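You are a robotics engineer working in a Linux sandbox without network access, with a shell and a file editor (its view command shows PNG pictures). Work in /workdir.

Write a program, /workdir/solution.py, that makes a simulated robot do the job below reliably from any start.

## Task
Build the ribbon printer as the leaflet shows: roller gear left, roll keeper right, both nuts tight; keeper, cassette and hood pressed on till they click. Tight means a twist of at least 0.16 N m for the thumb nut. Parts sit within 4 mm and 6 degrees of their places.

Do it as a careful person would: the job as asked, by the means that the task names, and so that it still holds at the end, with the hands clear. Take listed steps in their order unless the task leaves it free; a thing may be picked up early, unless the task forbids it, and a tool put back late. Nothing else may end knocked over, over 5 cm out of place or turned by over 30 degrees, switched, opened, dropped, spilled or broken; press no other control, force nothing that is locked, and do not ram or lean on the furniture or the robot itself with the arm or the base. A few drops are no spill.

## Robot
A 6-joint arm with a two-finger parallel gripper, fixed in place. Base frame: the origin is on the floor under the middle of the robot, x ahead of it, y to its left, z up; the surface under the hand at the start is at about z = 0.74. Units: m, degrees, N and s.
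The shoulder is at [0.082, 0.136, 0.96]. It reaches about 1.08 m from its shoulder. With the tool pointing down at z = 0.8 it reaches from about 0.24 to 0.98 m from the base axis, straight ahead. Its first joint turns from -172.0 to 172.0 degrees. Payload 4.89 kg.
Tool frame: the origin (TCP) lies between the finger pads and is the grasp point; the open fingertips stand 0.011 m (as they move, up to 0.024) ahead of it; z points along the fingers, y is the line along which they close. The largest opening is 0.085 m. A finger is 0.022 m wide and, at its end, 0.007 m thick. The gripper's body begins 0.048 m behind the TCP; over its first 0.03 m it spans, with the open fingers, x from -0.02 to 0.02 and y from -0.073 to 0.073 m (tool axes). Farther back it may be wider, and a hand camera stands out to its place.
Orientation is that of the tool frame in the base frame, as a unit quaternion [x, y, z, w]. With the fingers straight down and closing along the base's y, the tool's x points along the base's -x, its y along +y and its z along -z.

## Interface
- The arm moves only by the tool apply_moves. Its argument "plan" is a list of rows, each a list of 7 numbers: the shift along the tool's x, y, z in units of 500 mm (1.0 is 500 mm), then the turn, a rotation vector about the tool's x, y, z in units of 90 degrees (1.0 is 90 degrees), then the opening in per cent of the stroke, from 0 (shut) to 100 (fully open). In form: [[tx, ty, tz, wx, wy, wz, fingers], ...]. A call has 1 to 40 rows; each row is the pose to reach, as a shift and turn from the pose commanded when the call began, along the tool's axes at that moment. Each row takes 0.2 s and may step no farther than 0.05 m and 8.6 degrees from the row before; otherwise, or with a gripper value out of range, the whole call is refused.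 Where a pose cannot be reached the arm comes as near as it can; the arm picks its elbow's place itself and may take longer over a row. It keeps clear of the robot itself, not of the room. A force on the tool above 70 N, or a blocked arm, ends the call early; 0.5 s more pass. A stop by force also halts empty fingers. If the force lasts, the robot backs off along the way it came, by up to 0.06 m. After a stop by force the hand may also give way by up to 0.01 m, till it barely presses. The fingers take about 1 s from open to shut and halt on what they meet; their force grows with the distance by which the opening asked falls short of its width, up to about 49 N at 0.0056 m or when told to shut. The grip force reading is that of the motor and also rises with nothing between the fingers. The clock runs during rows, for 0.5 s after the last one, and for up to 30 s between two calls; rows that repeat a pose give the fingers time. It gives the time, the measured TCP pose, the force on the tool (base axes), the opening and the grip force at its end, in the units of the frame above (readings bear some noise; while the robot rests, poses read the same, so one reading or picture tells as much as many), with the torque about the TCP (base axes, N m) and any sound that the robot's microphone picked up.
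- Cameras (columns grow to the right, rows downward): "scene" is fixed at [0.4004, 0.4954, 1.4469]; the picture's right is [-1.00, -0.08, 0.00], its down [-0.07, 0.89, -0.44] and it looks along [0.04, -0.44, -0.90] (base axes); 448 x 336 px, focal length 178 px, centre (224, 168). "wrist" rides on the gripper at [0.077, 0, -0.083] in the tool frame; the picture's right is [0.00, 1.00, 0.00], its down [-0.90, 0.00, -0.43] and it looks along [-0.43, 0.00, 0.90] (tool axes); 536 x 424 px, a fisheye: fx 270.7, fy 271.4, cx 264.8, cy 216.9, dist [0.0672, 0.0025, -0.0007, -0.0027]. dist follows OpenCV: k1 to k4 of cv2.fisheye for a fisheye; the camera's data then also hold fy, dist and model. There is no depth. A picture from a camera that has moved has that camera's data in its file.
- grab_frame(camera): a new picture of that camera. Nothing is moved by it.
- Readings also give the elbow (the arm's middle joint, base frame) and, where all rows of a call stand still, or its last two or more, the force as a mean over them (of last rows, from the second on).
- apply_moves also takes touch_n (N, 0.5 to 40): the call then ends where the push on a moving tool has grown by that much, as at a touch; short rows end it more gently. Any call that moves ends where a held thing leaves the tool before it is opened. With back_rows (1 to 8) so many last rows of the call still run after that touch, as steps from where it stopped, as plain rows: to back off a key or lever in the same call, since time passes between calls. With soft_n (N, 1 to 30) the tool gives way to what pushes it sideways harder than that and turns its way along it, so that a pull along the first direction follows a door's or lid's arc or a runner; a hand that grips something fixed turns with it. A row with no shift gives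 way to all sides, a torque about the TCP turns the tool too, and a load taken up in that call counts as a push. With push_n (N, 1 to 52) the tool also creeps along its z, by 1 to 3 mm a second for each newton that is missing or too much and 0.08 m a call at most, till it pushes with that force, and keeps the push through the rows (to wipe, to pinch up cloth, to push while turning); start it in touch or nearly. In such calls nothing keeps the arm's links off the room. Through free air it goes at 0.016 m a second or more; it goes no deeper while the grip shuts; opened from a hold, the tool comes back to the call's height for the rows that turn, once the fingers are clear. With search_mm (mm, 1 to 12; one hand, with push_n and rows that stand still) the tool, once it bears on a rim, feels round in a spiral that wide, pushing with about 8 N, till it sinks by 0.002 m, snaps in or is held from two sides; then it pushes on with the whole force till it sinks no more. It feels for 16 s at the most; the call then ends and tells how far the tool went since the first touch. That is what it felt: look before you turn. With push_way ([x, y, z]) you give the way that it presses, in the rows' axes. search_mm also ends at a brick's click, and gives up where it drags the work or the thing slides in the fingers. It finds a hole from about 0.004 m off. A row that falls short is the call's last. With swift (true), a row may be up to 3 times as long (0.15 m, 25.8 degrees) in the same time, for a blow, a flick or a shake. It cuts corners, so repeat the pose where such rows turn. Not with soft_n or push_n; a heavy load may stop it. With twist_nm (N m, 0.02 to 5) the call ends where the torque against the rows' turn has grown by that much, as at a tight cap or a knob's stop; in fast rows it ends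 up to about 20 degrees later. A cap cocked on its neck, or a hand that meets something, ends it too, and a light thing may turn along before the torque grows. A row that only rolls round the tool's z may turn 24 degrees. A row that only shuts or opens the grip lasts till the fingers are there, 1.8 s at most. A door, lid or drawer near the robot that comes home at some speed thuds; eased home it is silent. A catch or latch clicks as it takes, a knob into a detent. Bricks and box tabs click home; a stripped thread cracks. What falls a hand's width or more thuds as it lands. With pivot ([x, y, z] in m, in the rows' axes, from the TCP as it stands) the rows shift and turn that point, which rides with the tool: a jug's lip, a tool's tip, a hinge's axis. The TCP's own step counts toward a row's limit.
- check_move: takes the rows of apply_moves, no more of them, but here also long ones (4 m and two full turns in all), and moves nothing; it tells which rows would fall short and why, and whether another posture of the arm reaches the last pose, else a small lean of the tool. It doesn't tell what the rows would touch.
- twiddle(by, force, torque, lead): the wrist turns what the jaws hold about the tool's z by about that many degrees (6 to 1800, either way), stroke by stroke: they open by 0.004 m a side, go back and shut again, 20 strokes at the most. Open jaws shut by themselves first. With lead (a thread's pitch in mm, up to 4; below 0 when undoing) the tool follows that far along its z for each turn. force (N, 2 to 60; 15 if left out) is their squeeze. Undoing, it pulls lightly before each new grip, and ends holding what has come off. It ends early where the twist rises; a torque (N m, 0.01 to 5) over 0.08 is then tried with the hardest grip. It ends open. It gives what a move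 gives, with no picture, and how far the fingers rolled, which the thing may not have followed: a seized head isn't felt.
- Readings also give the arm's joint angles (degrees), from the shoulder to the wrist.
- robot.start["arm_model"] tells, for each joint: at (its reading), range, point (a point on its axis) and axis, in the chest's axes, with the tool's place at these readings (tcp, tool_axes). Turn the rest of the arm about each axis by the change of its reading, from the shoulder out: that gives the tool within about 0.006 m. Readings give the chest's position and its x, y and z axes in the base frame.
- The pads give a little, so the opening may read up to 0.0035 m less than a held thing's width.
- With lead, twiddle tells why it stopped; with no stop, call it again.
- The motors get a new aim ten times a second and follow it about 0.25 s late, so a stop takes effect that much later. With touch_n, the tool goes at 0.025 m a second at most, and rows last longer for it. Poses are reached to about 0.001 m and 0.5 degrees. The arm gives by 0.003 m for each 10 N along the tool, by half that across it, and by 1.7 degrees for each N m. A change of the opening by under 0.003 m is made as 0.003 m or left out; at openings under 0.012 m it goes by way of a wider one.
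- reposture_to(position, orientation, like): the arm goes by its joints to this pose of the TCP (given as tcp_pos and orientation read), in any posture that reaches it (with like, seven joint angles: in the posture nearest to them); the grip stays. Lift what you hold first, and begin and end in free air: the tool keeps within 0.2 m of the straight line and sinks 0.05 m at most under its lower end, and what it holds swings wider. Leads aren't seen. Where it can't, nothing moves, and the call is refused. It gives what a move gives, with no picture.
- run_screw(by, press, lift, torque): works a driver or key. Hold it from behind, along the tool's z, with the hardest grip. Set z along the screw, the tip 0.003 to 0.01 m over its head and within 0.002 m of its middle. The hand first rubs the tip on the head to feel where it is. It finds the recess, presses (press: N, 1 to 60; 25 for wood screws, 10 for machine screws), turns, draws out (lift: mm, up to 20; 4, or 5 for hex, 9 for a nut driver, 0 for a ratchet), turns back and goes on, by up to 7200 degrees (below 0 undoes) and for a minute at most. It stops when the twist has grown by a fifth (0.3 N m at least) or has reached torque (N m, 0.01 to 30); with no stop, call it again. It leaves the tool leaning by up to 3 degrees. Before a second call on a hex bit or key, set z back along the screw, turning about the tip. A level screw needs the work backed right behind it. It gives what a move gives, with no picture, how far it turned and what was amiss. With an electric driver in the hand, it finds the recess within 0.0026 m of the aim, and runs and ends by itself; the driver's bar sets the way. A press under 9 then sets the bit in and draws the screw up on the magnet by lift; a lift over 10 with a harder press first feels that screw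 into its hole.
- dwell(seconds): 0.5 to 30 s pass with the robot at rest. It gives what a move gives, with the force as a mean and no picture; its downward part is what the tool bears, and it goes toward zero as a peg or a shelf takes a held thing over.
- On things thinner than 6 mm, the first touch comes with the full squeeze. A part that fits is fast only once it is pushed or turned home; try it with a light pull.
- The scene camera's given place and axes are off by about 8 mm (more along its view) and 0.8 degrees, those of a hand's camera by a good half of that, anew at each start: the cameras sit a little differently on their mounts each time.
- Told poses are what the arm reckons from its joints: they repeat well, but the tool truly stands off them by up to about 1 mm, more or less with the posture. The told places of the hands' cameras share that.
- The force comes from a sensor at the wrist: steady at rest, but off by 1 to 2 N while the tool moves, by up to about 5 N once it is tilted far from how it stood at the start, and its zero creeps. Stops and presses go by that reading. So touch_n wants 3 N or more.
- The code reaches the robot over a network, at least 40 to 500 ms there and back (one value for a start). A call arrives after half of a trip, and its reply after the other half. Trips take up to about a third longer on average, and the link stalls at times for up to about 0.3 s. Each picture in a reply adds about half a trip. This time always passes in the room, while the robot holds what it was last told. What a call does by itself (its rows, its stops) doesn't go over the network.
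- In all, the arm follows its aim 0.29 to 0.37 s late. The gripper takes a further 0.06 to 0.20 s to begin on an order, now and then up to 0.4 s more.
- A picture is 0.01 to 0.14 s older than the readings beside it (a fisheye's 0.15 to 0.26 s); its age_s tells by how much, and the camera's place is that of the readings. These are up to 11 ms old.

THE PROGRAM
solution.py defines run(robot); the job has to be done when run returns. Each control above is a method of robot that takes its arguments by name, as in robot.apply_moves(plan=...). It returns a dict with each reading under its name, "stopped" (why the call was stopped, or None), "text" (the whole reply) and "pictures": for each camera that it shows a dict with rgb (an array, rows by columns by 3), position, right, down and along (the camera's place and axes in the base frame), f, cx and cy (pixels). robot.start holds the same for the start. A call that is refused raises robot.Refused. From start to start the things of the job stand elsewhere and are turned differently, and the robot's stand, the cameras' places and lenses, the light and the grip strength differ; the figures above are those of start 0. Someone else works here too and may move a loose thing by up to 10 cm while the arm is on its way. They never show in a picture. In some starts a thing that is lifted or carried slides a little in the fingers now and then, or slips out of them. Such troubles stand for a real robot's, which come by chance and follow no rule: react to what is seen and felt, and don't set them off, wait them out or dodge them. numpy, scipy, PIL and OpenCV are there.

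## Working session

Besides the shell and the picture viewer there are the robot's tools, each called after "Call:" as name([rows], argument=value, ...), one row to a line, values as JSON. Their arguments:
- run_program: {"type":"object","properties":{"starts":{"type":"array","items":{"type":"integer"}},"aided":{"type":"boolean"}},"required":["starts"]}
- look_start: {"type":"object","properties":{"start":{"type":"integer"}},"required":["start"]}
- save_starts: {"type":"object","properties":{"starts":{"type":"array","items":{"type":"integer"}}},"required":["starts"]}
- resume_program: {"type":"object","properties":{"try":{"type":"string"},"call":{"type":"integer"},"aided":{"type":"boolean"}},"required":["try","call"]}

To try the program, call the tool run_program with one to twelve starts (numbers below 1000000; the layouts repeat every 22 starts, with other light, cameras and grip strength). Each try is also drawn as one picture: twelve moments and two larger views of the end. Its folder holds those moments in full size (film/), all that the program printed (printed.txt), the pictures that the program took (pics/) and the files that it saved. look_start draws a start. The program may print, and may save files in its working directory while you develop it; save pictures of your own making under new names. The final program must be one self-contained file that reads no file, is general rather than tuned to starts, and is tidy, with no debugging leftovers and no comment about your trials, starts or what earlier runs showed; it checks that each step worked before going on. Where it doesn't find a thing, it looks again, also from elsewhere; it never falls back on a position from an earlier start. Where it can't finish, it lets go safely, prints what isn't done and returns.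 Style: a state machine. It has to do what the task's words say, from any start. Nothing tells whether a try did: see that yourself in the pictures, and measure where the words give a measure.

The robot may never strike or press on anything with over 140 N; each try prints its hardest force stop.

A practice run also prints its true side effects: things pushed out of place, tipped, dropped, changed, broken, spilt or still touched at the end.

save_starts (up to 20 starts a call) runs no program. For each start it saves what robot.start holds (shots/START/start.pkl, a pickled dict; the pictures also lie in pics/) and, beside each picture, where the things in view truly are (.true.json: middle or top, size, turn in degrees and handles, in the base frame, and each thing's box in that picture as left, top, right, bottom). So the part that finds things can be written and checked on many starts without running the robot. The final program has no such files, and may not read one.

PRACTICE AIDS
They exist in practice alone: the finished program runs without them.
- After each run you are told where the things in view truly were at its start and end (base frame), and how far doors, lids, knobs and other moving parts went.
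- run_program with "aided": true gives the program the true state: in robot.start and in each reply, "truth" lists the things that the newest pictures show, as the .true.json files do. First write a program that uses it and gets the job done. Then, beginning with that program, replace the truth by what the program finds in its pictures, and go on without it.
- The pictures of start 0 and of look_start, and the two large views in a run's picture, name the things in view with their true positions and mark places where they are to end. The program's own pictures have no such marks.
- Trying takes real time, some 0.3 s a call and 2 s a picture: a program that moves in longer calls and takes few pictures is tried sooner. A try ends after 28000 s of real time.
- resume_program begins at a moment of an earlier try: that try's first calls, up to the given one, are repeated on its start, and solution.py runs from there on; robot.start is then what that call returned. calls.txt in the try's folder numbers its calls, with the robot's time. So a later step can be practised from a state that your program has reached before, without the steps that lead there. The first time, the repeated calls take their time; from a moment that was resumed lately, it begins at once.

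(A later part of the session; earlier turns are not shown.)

```bash
cd /workdir; cat dev/i_plan.py
```

```text
# ---------------------------------------------------------------- choosing grasps

class Hold:
    """A way to take a part. The fingers close across its z axis; all sizes are in millimetres.

    The pads bear at the given height on that axis and reach past it by the depth. Their corners keep within the
    limits: over a floor, under a top and not too far past the axis, so that the part can lie on those sides.
    Slants are angles between the tool and the axis, sides are the turns round it at which the width holds.
    A hold is used to fit the part, to fetch it askew from afar, to turn it over, or to tug it into the open."""

    def __init__(self, use, width, height, depth, limits=(), slants=(0, 12, 24, 36), sides=range(0, 360, 15)):
        self.use, self.width, self.height, self.depth, self.sides = use, width * MM, height, depth, sides
        self.floor, self.top, self.past = (*limits, *(-math.inf, math.inf, math.inf)[len(limits):])
        self.openings = [FULL_OPENING] if use == "fetch" else [self.width + play for play in (0.024, 0.014, 0.008)]
        self.slants = sorted({sign * slant for slant in slants for sign in (-1, 1)}, key=abs)

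    def tool(self, slant, side):
        """The tool's pose in the part's frame."""
        R = turn(UP, side) @ turn(vec(0, 1, 0), slant) @ tool_down(180)
        cos, sin = -R[2, 2], math.hypot(R[0, 2], R[1, 2])
        height = self.height - self.depth * cos
        height = max(height, self.floor + 11 * sin) if cos >= 0 else min(height, self.top - 11 * sin)
        tip = UP * height + unit(R[:, 2] * (1, 1, 0)) * min(self.depth * sin, self.past - 11 * abs(cos))
        return pose(R, tip * MM - R[:, 2] * fingertip(self.width))


ASKEW = [side + turned for side in (0, 180) for turned in (-42, -28, -14, 0, 14, 28, 42)]
TURNING = (15, 35, 45, 55, 72, 90, 108, 125, 135, 145, 162, 180)
HOLDS = {
    "roller": [Hold("fit", 17.8, 0, 7, slants=(90, 78, 102, 66, 114))],
    "head": [Hold("fit", 35.7, 6.5, 9, (1.5,), (0, 12, 24, 36, 46), (0, 180)),
             Hold("fetch", 40, 6.5, 9, (1.5,), (38, 46), ASKEW),
             Hold("turn", 35.7, 5.5, 9, (1.5, 9.5), TURNING, (0, 180))],
    "nut": [Hold("fit", 23, 10, 9, (3,)), Hold("turn", 23, 9.5, 9, (2, 13.5, 10), TURNING)],
    "cassette": [Hold("fit", 31.5, 23, 9, (12,), sides=(0, 180)), Hold("fit", 55, 23, 9, (12,), sides=(90, 270)),
                 Hold("fetch", 40, 21, 7, (5,), (38, 46), ASKEW),
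                 Hold("turn", 31.5, 16, 9, (2, 30), TURNING, (0, 180)),
                 Hold("turn", 55, 16, 9, (2, 30, 14), TURNING, (90, 270))],
    "spindle": [Hold("fit", 24, 56, 8, slants=(0, 20, 35, 45, 52, 58, 65, 75, 90, 107))],
    "roll": [Hold("fit", 54, 37, 11), Hold("turn", 54, 25, 10, (2, 48), TURNING)],
    "keeper": [Hold("fit", 22, 9.5, 9, (4.3,)),
               Hold("turn", 58, 1.5, 9, (1, 12.5), (72, 90, 108, 120, 128, 140, 160, 180))],
    "reel": [Hold("fit", 54, 52, 10, slants=(45, 52, 60, 68, 90))],
    "hood": [Hold("fit", 14, 43, 9, (36.5,), sides=(0, 180)), Hold("fit", 44, 43, 9, (36.5,), sides=(90, 270))],
}
# The ways in which a part can be put down, the best first. The keeper topples from its rim on to its right side.
RESTS = {
    "roller": [stance("roller", 90)],
    "head": [stance("head", tilt, about=(0, 1, 0)) for tilt in (0, 90, -90, 180)],
    "nut": [stance("nut", tilt) for tilt in (0, 90, 180)],
    "cassette": [stance("cassette"), stance("cassette", 90), stance("cassette", 90, about=(0, 1, 0)),
                 stance("cassette", 180)],
    "spindle": [stance("spindle", 107)],
    "roll": [stance("roll", tilt) for tilt in (0, 90)],
    "keeper": [stance("keeper", tilt) for tilt in (0, 60, 76, 180)],
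    "reel": [stance("reel", 90)],
    "hood": [stance("hood")],
}
APPROACH, MOST_LEAN = 0.05, 70
Move = collections.namedtuple("Move", "cost hold pick opening place goal")


def pinches(name, T, table):
    """Wherever a part shows two opposite faces to fingers from above: how awkward it is, the tool's pose, the width."""
    middle, found = apply(T, shape_of(name).centre), []
    skin = apply(T, shape_of(name).skin(1.5 * MM)) - middle
    level = min((squared(T) if is_round(name) else T)[:3, :3].T, key=lambda axis: abs(axis[2]))
    standing = is_round(name) and abs(T[2, 2]) > 0.98
    for yaw, lean in itertools.product(range(0, 360, 30 if standing else 90), (0, 14, -14, 28, -28, 42, -42)):
        R = tool_down(bearing(level) + yaw) @ turn(vec(0, 1, 0), lean)
        x, y, z = (skin @ R).T
        for beside in np.linspace(x.min() - 7 * MM, x.max() + 7 * MM, 25):
            on_pad = [np.abs(x - beside) < half for half in (12 * MM, 8 * MM)]
            for tip in z[on_pad[0]].min(initial=1) + np.array([4.5, 7, 10, 13, 17, 22, 31]) * MM:
                whole, core = y[on_pad[0] & (z < tip + 1 * MM)], y[on_pad[1] & (z < tip - 2 * MM)]
                low, width = whole.min(), np.ptp(whole)
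                borne = min((core < low + 0.8 * MM).sum(), (core > low + width - 0.8 * MM).sum())
                tool = pose(R, middle + R @ (beside, low + width / 2, tip - fingertip(width)))
                if borne > 3 and 2 * MM < width < 0.075 and apply(tool, (0, 0, fingertip(width)))[2] > table + 1.5 * MM:
                    found.append((abs(beside) / 0.015 + abs(lean) / 12 + 20 / math.sqrt(borne), tool, width))
    return sorted(found, key=lambda f: f[0])


class Planner:
    """Picks a grasp that leaves room both where a part is taken and where it is put."""

    def __init__(self, scene):
        self.scene, self.model = scene, scene.model
        self.tried = []

    def worn_out(self, tool):
        """Whether the fingertips were sent to about these places three times, and didn't get the part."""
        return sum(np.linalg.norm(apply(T - tool, 0.02 * UP)) < 0.012 and abs(T[:3, 1] @ tool[:3, 1]) > 0.94
                   for T in self.tried) >= 3

    def price(self, name, tool, opening, ways):
        """What a tool pose costs, given the ways on which the hand comes and goes; None if it won't do."""
        poses = [tool] + [shifted(tool, way) for way in ways]
        if lean_of(tool) > MOST_LEAN or abs(tool[2, 1]) > 0.55 or self.worn_out(tool) \
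                or min(self.model.margin(T) for T in poses) < 5:
            return None
        room = 1.0
        for T in poses:
            room = min(room, self.scene.room(T, opening, (name,)))
            if room < 1 * MM:
                return None
        roll = abs(self.model.joints(tool)[5])
        return lean_of(tool) / 12 + max(0.0, 3 - room / (2 * MM)) + roll / 150 + max(0.0, roll - 140) / 10

    def picks(self, name, T, hold, slant):
        found = {}
        for side in hold.sides:
            tool = T @ hold.tool(slant, side)
            askew = abs(wrap(side, 180)) / 7 * (hold.use == "fetch")
            for extra, opening in enumerate(hold.openings):
                cost = self.price(name, tool, opening, [-APPROACH * tool[:3, 2], 0.03 * UP])
                if cost is not None:
                    found[side] = cost + extra + askew + 6 * abs(tool[2, 1]), tool, opening
                    break
        return found

    def places(self, name, goal, rise, hold, slant, level):
        found = {}
        for side in hold.sides:
            tool = goal @ hold.tool(slant, side)
            if level and abs(tool[2, 1]) > 0.1:
                continue
            cost = self.price(name, tool, hold.width + 0.008, [-0.03 * tool[:3, 2], rise * UP])
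            if cost is not None:
                found[side] = cost + 6 * abs(tool[2, 1]), tool
        return found

    def move(self, name, T, goal, rise, known=None):
        """The cheapest way to take the part from T to the goal in one grasp, or None.

        On the way to a stopover, the picks that are known already are given, and any hold will do."""
        stopover = known is not None
        uses = ["fit"] if not stopover else ["fit", "fetch" if min(T[2, 2], goal[2, 2]) > 0.99 else "turn"]
        best, known = None, known if stopover else {}
        if is_round(name):
            T, goal = squared(T), squared(goal)
        for number, hold in enumerate(HOLDS[kind_of(name)]):
            for slant in hold.slants if hold.use in uses else ():
                least = min(lean_of(goal @ hold.tool(slant, side)) for side in hold.sides)
                if least > MOST_LEAN or (best is not None and least / 12 + number + 0.5 > best.cost):
                    continue
                if (number, slant) not in known:
                    known[number, slant] = self.picks(name, T, hold, slant)
                picks = known[number, slant]
                places = self.places(name, goal, rise, hold, slant, stopover) if picks else {}
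                for (a, pick), (b, place) in itertools.product(picks.items(), places.items()):
                    if is_round(name) or a == b or (kind_of(name) in HALF_TURN_ALIKE and abs(a - b) == 180):
                        cost = pick[0] + place[0] + number
                        if best is None or cost < best.cost:
                            best = Move(cost, hold, pick[1], pick[2], place[1], goal)
        return best

    def resting_places(self, name, near, most):
        """Poses on the bare table at which the part could wait: a list for each way to lie and each spot."""
        spots = self.scene.open_spots(shape_of(name).radius + 0.02, near, (name,))[:most]
        for rests in RESTS[kind_of(name)]:
            yaws = [0] if is_round(name) and abs(rests[2, 2]) > 0.99 else range(0, 360, 30)
            for spot in spots:
                yield [flat_pose(spot, yaw) @ rests for yaw in yaws]

    def stopover(self, name, T, goal, rise, further, spots):
        """A move to a bare spot from which the part can get to the goal with so many further stopovers, or None."""
        known = {}
        for poses in self.resting_places(name, T[:3, 3], spots):
            moves = [self.move(name, T, there, 0.03, known) for there in poses]
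            for first in sorted(filter(None, moves), key=lambda move: move.cost)[:2 if further else None]:
                if self.stopover(name, first.goal, goal, rise, further - 1, 1) if further \
                        else self.move(name, first.goal, goal, rise):
                    return first
        return None

    def next_move(self, name, T, goal, rise):
        """The first move of the shortest series that takes the part to the goal, or None."""
        move = self.move(name, T, goal, rise)
        for further, spots in enumerate((8, 3, 2)):
            move = move or self.stopover(name, T, goal, rise, further, spots)
        return move

    def tug(self, name, T):
        """A move that draws a hemmed-in part to a bare spot as it lies, at the height of its place; or None."""
        scene, skin = self.scene, apply(T, shape_of(name).skin(4 * MM))
        spots = scene.open_spots(shape_of(name).radius + 0.02, scene.middle(name), (name,))[:8]
        lifts = (0.002, 0.03, 0.05, 0.08)[int(skin[:, 2].min() > scene.table + 3 * MM):]
        ways = [(spot - scene.middle(name)) * (1, 1, 0) + lift * UP for spot in spots for lift in lifts]
        clear = []
        for way in sorted(ways, key=lambda way: np.linalg.norm(way) + 2 * way[2]):
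            up = pose(p=way * UP)
            path = straight(np.eye(4), up, 0.006) + straight(up, pose(p=way), 0.006)
            gaps = np.array([scene.gaps(apply(step, skin), (name,), 5 * MM).min() for step in [np.eye(4)] + path])
            if (gaps > np.maximum.accumulate(gaps) - 1.5 * MM).all():
                clear.append((way, path))
        for cost, tool, width in pinches(name, T, scene.table) if clear else ():
            for opening in (width + 0.014, width + 0.007):
                if opening > FULL_OPENING or self.price(None, tool, opening, [-APPROACH * tool[:3, 2]]) is None:
                    continue
                for way, path in clear:
                    if self.price(name, tool, width, [step[:3, 3] for step in path[::2]]) is not None:
                        hold = Hold("tug", width / MM, 0, 0)
                        return Move(cost, hold, tool, opening, shifted(tool, way), shifted(T, way))
        return None

    def way_down(self, name, tool, grasp, opening):
        """A tool pose at which the held part, as it sits in the fingers, lies on or just over bare table; or None."""
        spins = [pose(turn(UP, spin)) for spin in (range(0, 360, 15) if is_round(name) else [0])]
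        for lift in (0, 0.006, 0.015):
            for poses in self.resting_places(name, tool[:3, 3], 4):
                options = [shifted(there, lift * UP) @ spin @ inverse(grasp) for there in poses for spin in spins]
                for option in sorted(options, key=lambda T: 2 * lean_of(T) + apart(T, tool)[1] + 200 * abs(T[2, 1])):
                    if self.price(name, option, opening, [-0.03 * option[:3, 2], 0.03 * UP]) is not None:
                        return option
        return None

    def viewpoints(self, point, opening, load=None, height=0.115):
        """Tool poses from which the camera sees this point well, past any load, the handiest first."""
        out = (point - self.model.base) * (1, 1, 0)
        found = []
        for side in (180, 135, 225, 90, 270, 45, 315):
            for rise, drawn in itertools.product((0, 0.04, 0.1), (0, 0.04, 0.08, 0.14, 0.2)):
                tool = pose(tool_down(bearing(out) + side), point - unit(out) * drawn + UP * (height + rise))
                tool = tool if load is None else shifted(tool, -0.06 * tool[:3, 0])
                if self.model.margin(tool) > 5 and self.scene.room(tool, opening, load=load) > 0.012:
                    found.append((drawn * (1 if side == 180 else 3) + rise / 2, side, tool))
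                    break
        return [(side, tool) for _, side, tool in sorted(found, key=lambda f: f[0])]
```

```bash
cd /workdir; cat dev/l_build.py
```

```text
# ---------------------------------------------------------------- the state machine

CLEARANCE, HOVER = 0.018, 0.007
NUT_GRIP, NUT_TWIST, NUT_TRAVEL = HOLDS["nut"][0].tool(0, 0), 0.24, 1440
MOST_MISHAPS, MOST_ATTEMPTS = 9, 20


class Builder(Watcher):
    """Each state is a method that does its step, checks it and returns the next state."""

    def __init__(self, robot):
        super().__init__(robot)
        self.todo = list(JOBS)
        self.views, self.doubtful = [], []
        self.move, self.final, self.width = None, False, 0.0
        self.stage, self.guide_stands = self.survey, False
        self.mishaps = self.attempts = self.jams = 0

    def run(self):
        state = self.survey
        while state is not None:
            try:
                state = state()
            except Exception as trouble:
                print(f"Mishap: {trouble}.")
                self.mishaps += getattr(trouble, "weight", 2)
                state = self.recover if self.mishaps <= MOST_MISHAPS and self.todo else self.give_up

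    @property
    def job(self):
        return self.todo[0]

    @property
    def seat(self):
        return self.scene.poses[self.job.base] @ self.job.seat

    @property
    def above_seat(self):
        return (self.arm.tool @ self.grasp)[2, 3] - self.seat[2, 3]

    def tool_for(self, goal, like):
        """The tool pose, near the one given, that puts the held part at the goal."""
        return nearest_alike(self.held, goal, like @ self.grasp) @ inverse(self.grasp)

    def upright_over(self, tool, opening):
        """Brings the hand, fingers straight down, to just over this pose; a round part may be met from any side."""
        name = self.job.part
        options = [tool @ pose(turn(UP, spin)) for spin in range(0, 360, 15 if is_round(name) else 180)]
        for option in sorted(options, key=lambda T: apart(T, self.arm.tool)[1]):
            if self.planner.price(name, option, opening, [0.03 * UP]) is not None:
                self.go(shifted(option, 0.03 * UP), opening)
                return option
        raise Trouble(f"there is no room for the hand over the {name}")

    def note_leaflet(self):
        leaflet = find_leaflet(self.views, self.scene.poses["body"][:3, 3], self.scene.blockers())
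        if leaflet is not None:
            self.scene.put("leaflet", leaflet)

    def note_rest(self):
        roller = self.scene.poses["roller"]
        if 0.015 < roller[2, 3] - self.scene.table < 0.024 and abs(roller[2, 2]) < 0.02:
            self.scene.put("rest", flat_pose(vec(*roller[:2, 3], self.scene.table), bearing(roller[:3, 2])))

    def let_go(self, way=0.035):
        arm = self.arm
        self.scene.put(self.held, arm.tool @ self.grasp)
        self.held = None
        arm.grip(self.move.opening if self.move.hold.use == "fetch" else self.move.hold.width + 0.008)
        if way:
            arm.line(backed(arm.tool, way), 0.012, hold=2)

    # Getting to know the table

    def survey(self):
        scene = self.scene
        self.views, scores = self.sweep(THINGS, (0.6, 0.75, 0.48)[self.mishaps % 3])
        if scores["body"] < LIKELY:
            raise Trouble("the printer body wasn't seen")
        self.doubtful = [name for name in THINGS if scores[name] < SURE and name != "body"]
        self.note_leaflet()
        scene.chart(self.views)
        return self.calibrate

    def calibrate(self):
        arm, scene = self.arm, self.scene
        middle = scene.middle("body")
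        views = best_views(self.views, middle)[:2]
        choices = dict(self.planner.viewpoints(middle, FULL_OPENING, height=0.11))
        for sides in ((45, 90, 135), (180,), (315, 270, 225)):
            for side in [side for side in sides if side in choices][:1]:
                self.go(choices[side], FULL_OPENING)
                views.append(arm.look())
                self.views.append(views[-1])
        body = calibrate(arm.lens, views, SHAPES["body"], scene.poses["body"])
        if self.fit("body", views, body)[1] < SURE:
            raise Trouble("the pictures of the printer body don't agree")
        scene.put("body", body)
        for name in [name for name in THINGS if name in scene.poses and name != "body"]:
            if not any(self.relocate(name, view, 0.03) for view in best_views(self.views, scene.middle(name))[:3]):
                self.doubtful.append(name)
        self.note_leaflet()
        scene.chart(self.views)
        self.stage = self.feel_table
        return self.feel_table

    def feel_table(self):
        arm, scene = self.arm, self.scene
        rise = self.touch_table() - scene.table
        scene.table += rise
        scene.poses = {name: shifted(T, rise * UP) for name, T in scene.poses.items()}
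        arm.lens.correct(inverse(CAMERA_SEAT) @ shifted(arm.lens.seat, -rise * UP))
        self.stage = self.take_stock
        return self.take_stock

    def take_stock(self):
        scene = self.scene
        for name in sorted({"spindle", *self.doubtful}, key=THINGS.index):
            if name not in scene.poses or not self.examine(name, scene.middle(name)):
                scene.remove(name)
                self.lose(name)
                self.search(name)
        self.note_rest()
        if np.linalg.norm((scene.middle("spindle") - scene.middle("block"))[:2]) < 0.004:
            scene.put("spindle", shifted(scene.poses["spindle"], UP * (self.seat - scene.poses["spindle"])[2, 3]))
            scene.bases["spindle"] = "block"
            self.todo.pop(0)
        self.stage, self.mishaps = self.plan, 0
        return self.plan

    # Fetching a part

    def plan(self):
        if not self.todo:
            return self.finish
        job, scene = self.job, self.scene
        self.attempts += 1
        if self.attempts > MOST_ATTEMPTS:
            return self.give_up
        was_lost = job.part in self.lost
        for name in (job.base, job.part):
            if name in self.lost:
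                self.search(name)
        T = scene.poses[job.part]
        seat = nearest_alike(job.part, self.seat, T)
        offset = (T - seat)[:3, 3]
        if was_lost and np.linalg.norm(offset[:2]) < 2.5 * MM and offset[2] < job.slack and apart(T, seat)[1] < 5:
            if kind_of(job.part) == "nut":
                return self.meet_nut
            return self.tick_off if job.push_fit is None else self.press_on
        self.move = (self.planner.next_move(job.part, T, self.seat, job.entry + CLEARANCE)
                     or self.planner.tug(job.part, T))
        if self.move is None:
            self.planner.tried.clear()
            self.lose(job.part)
            raise Trouble(f"there is no room to take the {job.part}", weight=4)
        self.planner.tried.append(self.move.pick)
        self.final = apart(self.move.goal, self.seat)[0] < 1 * MM
        return self.reach

    def reach(self):
        arm, scene, name = self.arm, self.scene, self.job.part
        before = scene.poses[name]
        self.go(backed(self.move.pick, APPROACH), self.move.opening)
        view = arm.look()
        self.glance(view, name)
        if not self.relocate(name, view):
            self.lose(name)
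            raise Trouble(f"the {name} isn't where it was")
        if name == "roller":
            self.note_rest()
        now = nearest_alike(name, scene.poses[name], before)
        scene.put(name, now)
        self.move = self.move._replace(pick=now @ inverse(before) @ self.move.pick)
        distance, angle = apart(before, now)
        if distance > 0.005 or angle > 6 or scene.room(self.move.pick, self.move.opening, (name,)) < 0:
            return self.plan
        return self.tug if self.move.hold.use == "tug" else self.take

    def tug(self):
        """Draws a hemmed-in part into the open by whatever the fingers can get at, and has it looked for there."""
        arm, scene, name, move = self.arm, self.scene, self.job.part, self.move
        arm.line(backed(move.pick, 0.035), hold=1)
        if arm.line(move.pick, 0.005, hold=2, touch_n=6):
            arm.grip(0)
            grasp, way = inverse(arm.tool) @ scene.poses[name], (move.place - move.pick)[:3, 3]
            lifted = arm.shift(way * UP, 0.005, touch_n=15)
            arm.shift(way * (1, 1, 0) if lifted else 0.03 * unit(way * (1, 1, 0)), 0.005, touch_n=15)
            arm.shift((scene.table - arm.tool[2, 3]) * UP, 0.003, touch_n=4)
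            scene.put(name, arm.tool @ grasp)
            arm.grip(move.opening)
        arm.line(backed(arm.tool, APPROACH), 0.012, hold=2)
        self.lose(name)
        return self.plan

    def take(self):
        arm, name, hold = self.arm, self.job.part, self.move.hold
        askew = hold.use == "fetch"
        arm.line(backed(self.move.pick, 0.035), hold=1)
        met = not arm.line(self.move.pick, 0.005, hold=2, touch_n=6)
        if not met:
            arm.grip(hold.width - (0.018 if askew else 0.008))
        if met or not (arm.opening > hold.width - 0.014 if askew else -0.005 < arm.opening - hold.width < 0.003):
            self.lose(name)
            raise Trouble(f"the fingers didn't close squarely on the {name}")
        view = arm.look()
        if askew:
            self.note_squaring(name, view)
        else:
            self.relocate(name, view, 0)
        self.note_grasp(name, view)
        self.planner.tried.clear()
        self.width, self.jams, self.guide_stands = arm.opening, 0, False
        if not arm.shift(UP * (0.034 if name == "reel" else 0.015), 0.008, hold=2):
            raise Trouble(f"the {name} didn't come up")
        self.gauge_grasp(arm.look())
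        return self.carry

    def carry(self):
        goal, rise = (self.seat, self.job.entry + CLEARANCE) if self.final else (self.move.goal, CLEARANCE)
        self.go(self.tool_for(shifted(goal, rise * UP), self.move.place))
        return self.align if self.final else self.set_down

    def set_down(self):
        arm, name, goal = self.arm, self.held, self.move.goal
        self.gauge_grasp(arm.look())
        tool = self.tool_for(goal, arm.tool)
        arm.line(shifted(tool, HOVER * UP))
        arm.line(shifted(tool, -0.02 * UP), 0.003, touch_n=4)
        self.let_go()
        T = self.scene.poses[name]
        if self.move.hold.use == "turn" or T[2, 2] < 0.99 or abs(T[2, 3] - self.scene.table) > 3 * MM:
            self.lose(name)
        return self.plan

    def put_aside(self):
        """Chooses a bare spot at which the held part can be put down as it sits in the fingers now."""
        tool = self.planner.way_down(self.held, self.arm.tool, self.grasp, self.arm.opening + 0.008)
        if tool is None:
            raise Trouble(f"there is no place to put the {self.held} down")
        self.move, self.final = self.move._replace(place=tool, goal=tool @ self.grasp), False
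        return self.carry

    # Fitting it

    def align(self):
        arm, job = self.arm, self.job
        for looked in range(4):
            view = arm.look()
            if not self.gauge_grasp(view, settled=looked > 0):
                raise Trouble(f"the {job.part} doesn't show well in the fingers")
            if not self.relocate(job.guide, view) and not self.guide_stands:
                return self.find_guide
            if self.scene.room(self.tool_for(self.seat, arm.tool), arm.opening + 0.004) < -0.5 * MM:
                return self.put_aside
            goal = self.tool_for(shifted(self.seat, (job.entry + HOVER) * UP), arm.tool)
            aside, (distance, angle) = np.linalg.norm((goal - arm.tool)[:2, 3]), apart(goal, arm.tool)
            if aside < 0.6 * MM and distance < 2 * MM and angle < 0.5:
                break
            if aside > 0.008:
                return self.carry
            arm.line(goal, 0.01, hold=3)
        return self.insert

    def find_guide(self):
        """Looks from above for what the part goes on, when that doesn't show past the part in the fingers."""
        guide, before = self.job.guide, self.seat
        if not self.relocate(guide, self.look_at(self.seat[:3, 3], 0, 0.16)):
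            self.lose(guide)
            self.search(guide)
        self.guide_stands = apart(before, self.seat)[0] < 3 * MM
        return self.carry

    def insert(self):
        arm, job = self.arm, self.job
        arm.heard.clear()
        above, below = (self.tool_for(shifted(self.seat, rise * UP), arm.tool) for rise in (job.entry + HOVER, -2 * MM))
        arm.follow([above] + straight(above, below, 0.003), touch_n=5)
        for _ in range(2):
            if self.above_seat > job.slack and arm.opening > self.width - 0.003:
                arm.follow([arm.tool] * 4, push_n=10, search_mm=3, push_way=arm.downward)
                arm.shift(-(self.above_seat + 2 * MM) * UP, 0.003, touch_n=5)
        if self.above_seat > job.slack or arm.opening < self.width - 0.003:
            self.jams += 1
            raise Trouble(f"the {job.part} didn't go in")
        if job.push_fit is not None:
            return self.press
        return self.regrip_nut if kind_of(job.part) == "nut" else self.release

    def regrip_nut(self):
        """Lets the nut go on its stud and stands the hand upright over it."""
        arm, on_stud = self.arm, shifted(self.seat, self.above_seat * UP)
        self.let_go(0)
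        self.scene.put(self.job.part, on_stud)
        arm.line(pose(tool_axes(-UP, arm.tool[:3, 1]), (on_stud @ NUT_GRIP)[:3, 3]), 0.005, hold=2)
        return self.tighten

    def meet_nut(self):
        """Brings the fingers round a nut that sits on its stud already."""
        on_stud = shifted(self.seat, (self.scene.poses[self.job.part] - self.seat)[2, 3] * UP)
        if not self.arm.line(self.upright_over(on_stud @ NUT_GRIP, 0.033), 0.005, hold=2, touch_n=6):
            raise Trouble(f"the fingers met something over {self.job.part}")
        return self.tighten

    def tighten(self):
        """Runs the nut down till its twist rises; one that binds early is eased back and run down once more."""
        arm, turned, eased = self.arm, 0, False
        for _ in range(8):
            turned += arm.screw(1080, force=15, torque=NUT_TWIST)
            if "rose to the torque" not in (arm.stopped or ""):
                continue
            if turned > NUT_TRAVEL or eased:
                arm.line(backed(arm.tool, 0.035), 0.012, hold=2)
                return self.verify
            arm.screw(-360, force=30)
            eased = True
        self.lose(self.job.part)
        raise Trouble(f"{self.job.part} didn't come tight", weight=3)

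    def press(self):
        self.arm.push_home(48)
        if not self.arm.clicked and self.above_seat > 3 * MM:
            self.jams += 1
            raise Trouble(f"the {self.job.part} didn't go home")
        return self.release

    def release(self):
        self.let_go()
        return self.verify if self.job.push_fit is None or self.arm.clicked else self.press_on

    def press_on(self):
        """Presses a push fit with the fingertips, when the grip alone didn't bring it home."""
        arm, (opening, height) = self.arm, self.job.push_fit
        tool = self.upright_over(self.seat @ pose(tool_down(180), UP * (height + fingertip(opening))), opening)
        arm.line(shifted(tool, -0.003 * UP), 0.003, touch_n=6)
        arm.push_home(52)
        arm.shift(0.035 * UP, hold=2)
        if not arm.clicked:
            raise Trouble(f"the {self.job.part} didn't click")
        return self.verify

    def verify(self):
        """Sees that the part is in its seat. A click or the nut's twist outweighs a poor picture."""
        job, scene = self.job, self.scene
        for skip in (None, 0, 3):
            view = self.arm.look() if skip is None else self.look_at(self.seat[:3, 3], skip)
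            self.relocate(job.base, view, 0)
            seat = nearest_alike(job.part, self.seat, scene.poses[job.part])
            T, score = self.fit(job.part, [view], seat, (1.5, 1.5, 1.5, 1, 1, 1))
            if score > 0.8 * LIKELY and apart(T, seat)[0] < 3.5 * MM:
                scene.put(job.part, T)
                return self.tick_off
        if job.push_fit is not None or kind_of(job.part) == "nut":
            return self.tick_off
        self.lose(job.part)
        raise Trouble(f"the {job.part} isn't in its seat")

    def tick_off(self):
        job, scene = self.job, self.scene
        seat = nearest_alike(job.part, self.seat, scene.poses[job.part])
        play = (scene.poses[job.part] - seat)[:3, 3] * (1, 1, 0) * (job.base != "body")
        scene.put(job.part, shifted(seat, play))
        scene.bases[job.part] = job.base
        if job.part == "keeper":
            scene.put("reel", scene.poses["spindle"])
            for name in ("spindle", "roll", "keeper"):
                scene.remove(name)
            scene.bases["reel"] = "block"
        self.todo.pop(0)
        self.mishaps = self.attempts = 0
        return self.plan

    # Mishaps and the end

    def recover(self):
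        """Frees the hand, sees whether it still holds its part, and takes the step up again."""
        arm = self.arm
        if self.held is not None:
            arm.dwell()
            if arm.opening < self.width - 0.004:
                self.lost[self.held] = apply(arm.tool @ self.grasp, shape_of(self.held).centre)
                self.held = None
        if self.held is None:
            if self.move is not None and arm.opening < self.move.opening - 0.004:
                arm.grip(min(self.move.opening, arm.opening + 0.01))
            if arm.tool[2, 3] < self.scene.table + 0.16:
                arm.line(backed(arm.tool, 0.04), 0.012, hold=2)
            return self.stage
        rise = self.job.entry + HOVER - self.above_seat
        if np.linalg.norm((arm.tool @ self.grasp - self.seat)[:2, 3]) < 0.02 and rise > 0:
            arm.shift(rise * UP, 0.006, hold=2)
        self.gauge_grasp(arm.look())
        self.guide_stands = False
        return self.put_aside if self.jams >= 2 or self.mishaps % 3 == 0 else self.carry

    def give_up(self):
        arm = self.arm
        try:
            if self.held is not None:
                self.put_aside()
                self.carry()
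                self.set_down()
        except Trouble:
            if self.held is not None:
                arm.shift(-0.3 * UP, 0.005, touch_n=5)
                self.let_go()
        arm.shift(0.05 * UP)
        print("Not done:", ", ".join(f"{job.part} on {job.base}" for job in self.todo) or "the last look")
        return None

    def finish(self):
        """Takes the hand clear and looks over the parts that show from above."""
        scene, view = self.scene, self.look_at(self.scene.middle("body"), height=0.16)
        self.relocate("body", view, 0)
        print("All steps are done.")
        for name in ("head", "cassette", "hood"):
            if self.fit(name, [view], scene.poses[name])[1] < FAINT:
                print(f"The last picture doesn't show the {name} in its seat.")
        return None


def run(robot):
    Builder(robot).run()
```

```bash
cd /workdir; cat dev/k_watch.py dev/j_jobs.py
```

```text
# ---------------------------------------------------------------- keeping track of things

THINGS = ("body", "roller", "head", "nut 1", "nut 2", "cassette", "spindle", "roll", "keeper", "hood", "block")
CERTAIN, SURE, FAIR, LIKELY, FAINT = 0.6, 0.45, 0.38, 0.3, 0.2
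LOOKING = 0.07


class Watcher:
    """Moves the hand about the table and keeps the scene up to date from its camera."""

    def __init__(self, robot):
        self.arm = Arm(robot)
        self.scene = Scene(self.arm.model, 0.74)
        self.planner = Planner(self.scene)
        self.front = table_bearing(robot.start["pictures"]["scene"], vec(*self.arm.model.base[:2], self.scene.table))
        self.held = self.grasp = self.first_grasp = self.first_down = self.illusion = None
        self.lost, self.barren = {}, collections.defaultdict(list)

    # Getting about

    @property
    def load(self):
        return None if self.held is None else apply(self.grasp, skin_of(kind_of(self.held)))

    def go(self, goal, opening=None):
        """Travels to a tool pose along a clear way and comes to rest there; the fingers move once they have room."""
        arm, scene = self.arm, self.scene
        path = scene.route(arm.tool, goal, max(arm.opening, opening or 0), self.load)
        if path is None:
            raise Trouble("there is no clear way for the hand")

        def cramped(tool):
            return opening is not None and abs(opening - arm.opening) > 3 * MM \
                and any(scene.room(tool, width) < 6 * MM for width in np.linspace(arm.opening, opening, 5))

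        waiting = len(list(itertools.takewhile(cramped, [arm.tool] + path)))
        under_way = arm.follow(path[:waiting])
        if under_way and opening is not None:
            arm.asked = opening
        if not (under_way and arm.follow(path[waiting:] + [goal] * 3)):
            raise Trouble(f"the arm was stopped on its way ({arm.stopped})")

    def viewpoints(self, point, height=0.115):
        return self.planner.viewpoints(point, LOOKING if self.held is None else self.arm.opening, self.load, height)

    def look_at(self, point, skip=0, height=0.115):
        """A picture of this point from above; skipping the handiest viewpoints gives another side."""
        choices = self.viewpoints(point, height)
        if not choices:
            raise Trouble("there is no place to look from")
        self.go(choices[skip % len(choices)][1], LOOKING if self.held is None else None)
        return self.arm.look()

    def touch_table(self):
        """Feels for the table's height at a bare spot."""
        arm, scene = self.arm, self.scene
        for spot in scene.open_spots(0.035, scene.middle("body")):
            tool = pose(tool_down(bearing(spot - arm.model.base) + 180), spot + UP * (fingertip(0) + 0.025))
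            if scene.room(shifted(tool, -0.02 * UP), 0.03) < 0.004:
                continue
            self.go(tool, 0.0)
            arm.look()
            touched = not arm.shift(-0.04 * UP, 0.003, touch_n=4)
            height = arm.tool[2, 3] - fingertip(0)
            arm.shift(0.04 * UP)
            if touched and abs(height - scene.table) < 0.012:
                return height
        raise Trouble("the table wasn't felt")

    # Things on the table

    def hiding(self, view, name):
        """All that may hide the named thing in this picture."""
        carried = [] if self.held in (name, None) else [(shape_of(self.held), view.tool @ self.grasp)]
        return self.scene.blockers(name) + carried

    def fit(self, name, views, T, spread=None):
        """A thing's pose near T as these pictures show it, and a score from 0 to 1."""
        shape, blockers = shape_of(name), self.hiding(views[-1], name)
        propped = name == "spindle" and T[2, 2] < 0.98
        free = spread or ((5, 5, 3, 4, 4, 5) if propped else (5, 5, 0.7, 0, 0, 4))
        F, support = refine(views, shape, T, free, blockers=blockers)
        likes = np.array([resemblance(view, shape, F, blockers=blockers, on_wood=False) for view in views])[..., 0]
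        if spread is None and not propped:
            F[2, 3] = T[2, 3]
        return F, support * np.average(likes[:, 0], weights=likes[:, 1] + 1e-6)

    def by_mark(self, name, views, T):
        """Of the poses with this outline, the one that the part's mark bears out; else as noted, else face down."""
        if name not in MARKS or T is None:
            return T
        centre, blockers = shape_of(name).centre, self.hiding(views[-1], name)
        noted = self.scene.poses[name][:3, 2] if name in self.scene.poses else -UP

        def merit(option):
            evidence = sum(mark_shown(view, name, option, blockers) for view in views)
            return evidence + 0.04 * (option[:3, 2] @ noted > 0.8) + 0.01 * (option[2, 2] < -0.8)

        return max((T @ pose(R, centre - R @ centre) for R in MARKS[name][1]), key=merit)

    def sightings(self, name, view, near, within):
        """Where the picture may show this thing, and not its twin or a known likeness, the likeliest first."""
        scene = self.scene
        twins = [scene.middle(other) for other in scene.poses if other != name and kind_of(other) == kind_of(name)]
        twins += self.barren[name]
        hints = []
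        if name == "block" and "spindle" in scene.poses and scene.poses["spindle"][2, 2] > 0.98:
            hints = [vec(*scene.middle("spindle")[:2], scene.table)]
        found = sightings(view, kind_of(name), scene.table, near, within, self.hiding(view, name), hints)
        if name in scene.poses and scene.poses[name][2, 2] < 0.9:
            found = [(score, self.by_mark(name, [view], T)) for score, T in found]
        return sorted([(score, T) for score, T in found
                       if all(np.linalg.norm(apply(T, shape_of(name).centre) - twin) > 0.018 for twin in twins)],
                      key=lambda f: -f[0])

    def relocate(self, name, view, within=0.15):
        """Updates where a thing is from this picture; tells whether it was found there."""
        scene = self.scene
        T, score = self.fit(name, [view], scene.poses[name])
        found = score > SURE or (score > FAINT and apart(T, scene.poses[name])[0] < 2.5 * MM)
        if score < CERTAIN and within and name not in scene.bases:
            for rival, there in self.sightings(name, view, scene.middle(name), within)[:1]:
                if rival > max(FAIR, score + 0.1 * found):
                    T, found = there, True
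        if found:
            scene.move(name, T)
        return found

    def glance(self, view, name, doubt=0.15):
        """Looks afresh for any other loose thing that scores under the doubt at its place in this picture."""
        scene = self.scene
        for other in [other for other in THINGS if other in scene.poses and other not in (name, *scene.bases)]:
            if not best_views([view], scene.middle(other)) or np.linalg.norm(view.eye - scene.middle(other)) > 0.35:
                continue
            score = self.fit(other, [view], scene.poses[other])[1]
            if score < doubt:
                for rival, T in self.sightings(other, view, scene.middle(other), 0.12)[:1]:
                    if rival > max(SURE, score + 0.2):
                        scene.move(other, T)

    def tumbled_fits(self, name, views, point):
        """Poses of any kind near this point, each with its score: for a part that may have fallen."""
        scene, fits = self.scene, []
        for middle in scene.blobs(views, name, point, 0.06, 1):
            for guess in any_poses(views, kind_of(name), middle, self.hiding(views[-1], name)):
                T, score = self.fit(name, views, guess, (4, 4, 4, 10, 10, 10))
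                skin = apply(T, skin_of(kind_of(name)))
                sunk = -np.percentile(np.minimum(scene.gaps(skin, (name,)), skin[:, 2] - scene.table), 5)
                fits.append((T, score - 0.04 - max(0.0, sunk - 2 * MM) / 0.02))
        return fits

    def examine(self, name, point):
        """Looks closely at a place, from several sides unless one leaves no doubt; notes the thing if it is there."""
        may_tumble = name in self.lost and kind_of(name) in RESTS
        views, found = [], []
        if not self.viewpoints(point):
            self.barren[name].append(point)
            return False
        for skip in (0, 3, 4)[:2 + may_tumble]:
            views.append(self.look_at(point, skip))
            found += self.sightings(name, views[-1], point, 0.07)[:2]
            if name != "spindle" and not may_tumble and found and found[0][0] > CERTAIN:
                break
        guesses = [T for _, T in found] + ([self.scene.poses[name]] if name in self.scene.poses else [])
        T, score = max((self.fit(name, views, T) for T in guesses), key=lambda f: f[1], default=(None, 0))
        if may_tumble:
            rival, better = max(self.tumbled_fits(name, views, point), key=lambda f: f[1], default=(None, 0))
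            T, rival = self.by_mark(name, views, T), self.by_mark(name, views, rival)
            if better > score:
                distance, angle = (1, 0) if T is None else apart(nearest_alike(name, rival, T), T)
                T, score = T if distance < 3 * MM and angle < 6 else rival, better
        if score < (LIKELY if may_tumble else FAIR):
            if score < FAINT:
                self.barren[name].append(point)
            return False
        self.scene.move(name, T)
        self.lost.pop(name, None)
        self.barren.pop(name, None)
        return True

    def sweep(self, names, radius):
        """Pans over the table until it has shown these things; notes them and gives the pictures and the scores."""
        scene, base = self.scene, self.arm.model.base * (1, 1, 0)
        views, scores = [], dict.fromkeys(names, 0.0)
        first = np.clip(bearing(self.arm.tool[:3, 3] - base), self.front - 15, self.front + 15)

        def look(angle):
            tool = pose(tool_down(angle + 180), base + heading(angle) * radius + UP * (scene.table + 0.33))
            self.go(tool, FULL_OPENING if self.held is None else None)
            views.append(self.arm.look())
            for name in sorted((name for name in names if scores[name] < CERTAIN), key=scores.get):
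                for score, T in self.sightings(name, views[-1], views[-1].eye, 0.55)[:1]:
                    if score > max(scores[name], LIKELY):
                        scores[name] = score
                        scene.move(name, T)
            return views[-1]

        def table_ahead(view, angle, way):
            fan = np.array([np.outer(np.arange(0.45, 1.0, 0.02), heading(angle + way * more)) for more in (14, 24, 34)])
            pixels = view.project(base + UP * scene.table + fan)
            return ((view.sample("wood", pixels) > 0.4) & view.shows(pixels)).sum()

        middle = look(first)
        for way in sorted((1, -1), key=lambda w: -table_ahead(middle, first, w)):
            view = middle
            for angle in first + way * 22 * np.arange(1, 6):
                body_ahead = "body" in names and "body" in scene.poses \
                    and way * wrap(bearing(scene.middle("body") - base) - angle) > -24
                if abs(angle) > 140 or table_ahead(view, angle - way * 22, way) < 5 \
                        or (min(scores.values()) > SURE and not body_ahead):
                    break
                view = look(angle)
        return views, scores

    def lose(self, name):
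        """Notes that a thing has to be looked for, round the place where it was, before it is used again."""
        self.lost[name] = self.scene.middle(name) if name in self.scene.poses else None

    def search(self, name):
        """Finds a lost thing: first round its last place, then all over the table."""
        scene, place = self.scene, self.lost[name]
        place = None if place is None else vec(*place[:2], scene.table)
        if place is not None and self.viewpoints(place, 0.22):
            views = [self.look_at(place, skip, 0.22) for skip in (0, 3)]
            self.glance(views[0], name, 1.0)
            if any(self.examine(name, point) for point in self.leads(name, views, place, 0.3)):
                return
        for radius in (0.47, 0.78, 0.6):
            views = self.sweep([name], radius)[0]
            if any(self.examine(name, point) for point in self.leads(name, views, scene.middle("body"), 0.7)):
                return
        self.barren.pop(name, None)
        raise Trouble(f"the {name} wasn't found", weight=5)

    def leads(self, name, views, near, within):
        """Points at which a closer look may show the thing, the likeliest first."""
        scene = self.scene
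        seen = sorted([(score, apply(T, shape_of(name).centre)) for view in views
                       for score, T in self.sightings(name, view, near, within)], key=lambda f: -f[0])
        points = [point for score, point in seen if score > FAIR]
        points += scene.blobs(views, name, near, within) if kind_of(name) in RESTS else []
        if name in scene.poses:
            still_there = self.fit(name, views, scene.poses[name])[1] > FAINT
            points.insert(0 if still_there else len(points), scene.middle(name))
        points += [point for score, point in seen if score > FAINT]
        chosen = []
        for point in points:
            if all(np.linalg.norm((point - other)[:2]) > 0.04 for other in chosen + self.barren[name]):
                chosen.append(point)
        return chosen[:4]

    # The thing in the hand

    def fit_held(self, view, guess, wide=False):
        """How the held part seems to sit in the fingers, near this guess, and a score from 0 to about 1."""
        shape, level = shape_of(self.held), tool_axes(-UP, view.tool[:3, 1])
        spread = (3, 1, 4, 1.5, 8, 1.5) if wide else (0.7, 1, 1.5, 0.7, 1, 0.7)
        reaches = (14, 9, 5, 3) if wide else (4, 3, 2, 2)
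        T, support = refine([view], shape, view.tool @ guess, spread, level, apply(view.tool, (0, 0, 0.015)), reaches)
        return inverse(view.tool) @ T, support * (0.4 + resemblance(view, shape, T, on_wood=False)[0][0]) / 1.2

    def note_grasp(self, name, view):
        """Takes a thing out of the scene and into the hand, and learns how far its picture misleads there."""
        self.held, self.first_down = name, self.arm.downward
        self.grasp = self.first_grasp = inverse(view.tool) @ self.scene.poses[name]
        self.illusion = inverse(self.fit_held(view, self.grasp)[0]) @ self.grasp
        self.scene.remove(name)

    def note_squaring(self, name, view):
        """Notes how far the closing fingers have turned a part that they took askew."""
        T, closing = self.scene.poses[name], bearing(view.tool[:3, 1])
        middle = self.scene.middle(name)
        between = middle + view.tool[:3, 1] * (view.tool[:3, 1] @ (view.tool[:3, 3] - middle))
        askew = wrap(closing - bearing(T[:3, 1]), 180)
        guesses = [flat_pose(between, askew * share) @ shifted(T, -middle) for share in np.linspace(0, 1, 7)]
        self.scene.put(name, max((self.fit(name, [view], guess) for guess in guesses), key=lambda f: f[1])[0])

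    def gauge_grasp(self, view, settled=False):
        """Measures how the held part sits in the fingers, where it may have slid or swung; tells whether it shows.

        Once it has settled near its seat, among shadows and other edges, only a plain change is believed."""
        ways = [self.arm.downward] + [self.first_down] * (angle_between(self.arm.downward, self.first_down) > 20)
        slid = [shifted(self.first_grasp, slide * MM * vec(*way))
                for way in ways for slide in (-6, -3, 3, 6, 9, 12, 15)]
        swung = [self.fit_held(view, guess, wide=True)[0] @ self.illusion for guess in [self.first_grasp] + slid[1::2]]
        guesses = [(self.first_grasp, 0)] + [(guess, 0.05) for guess in slid] + [(guess, 0.09) for guess in swung]
        fits = [(*self.fit_held(view, guess), doubt) for guess, doubt in guesses]
        seeming, score, doubt = max(fits, key=lambda f: f[1] - f[2] * (2 if settled else 1))
        if doubt or not settled:
            self.grasp = seeming @ self.illusion
        if doubt:
            self.first_grasp = self.grasp
        return score > LIKELY


def best_views(views, point):
    """Those pictures that show the point, the one with the nearest and steepest look at it first."""
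    shown = [view for view in views if view.shows(view.project(point + plan_grid(np.zeros(3), 0.015, 0.015))).all()]
    return sorted(shown, key=lambda view: np.linalg.norm((view.eye - point) * (2, 2, 1)))


# ---------------------------------------------------------------- the steps of the leaflet

ALONG_X = turn(vec(0, 1, 0), 90)


class Job:
    """A part, what it goes on and its seat there; all sizes are in millimetres.

    Entry is the height above the seat at which the part first meets anything, and up to the slack it counts as in.
    A push fit has the opening and the height on the part at which fingertips can press it home."""

    def __init__(self, part, base, seat, entry, slack, axes=None, push_fit=None, guide=None):
        self.part, self.base, self.guide = part, base, guide or base
        self.seat, self.entry, self.slack = pose(axes, np.array(seat) * MM), entry * MM, slack * MM
        self.push_fit = push_fit and np.array(push_fit) * MM


JOBS = [
    Job("spindle", "block", (0, 0, 4), 24, 2.5),
    Job("roller", "body", (0, -68.85, 31.2), 17, 2.5, ALONG_X),
    Job("head", "body", (0, -80.2, 45), 23, 2),
    Job("nut 1", "body", (-STUD[0], STUD[1], 56), 12, 7),
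    Job("nut 2", "body", (STUD[0], STUD[1], 56), 12, 7),
    Job("cassette", "body", (0, -25.8, 8), 7, 4.2, push_fit=(8, 32)),
    Job("roll", "spindle", (0, 0, 27), 77, 3.5),
    Job("keeper", "spindle", (0, 0, 77), 27, 5, push_fit=(28, 3), guide="roll"),
    Job("reel", "body", (-52, 48.2, 43.9), 19, 3, ALONG_X),
    Job("hood", "body", (0, 50.6, 45), 28, 13, push_fit=(22, 35)),
]
```

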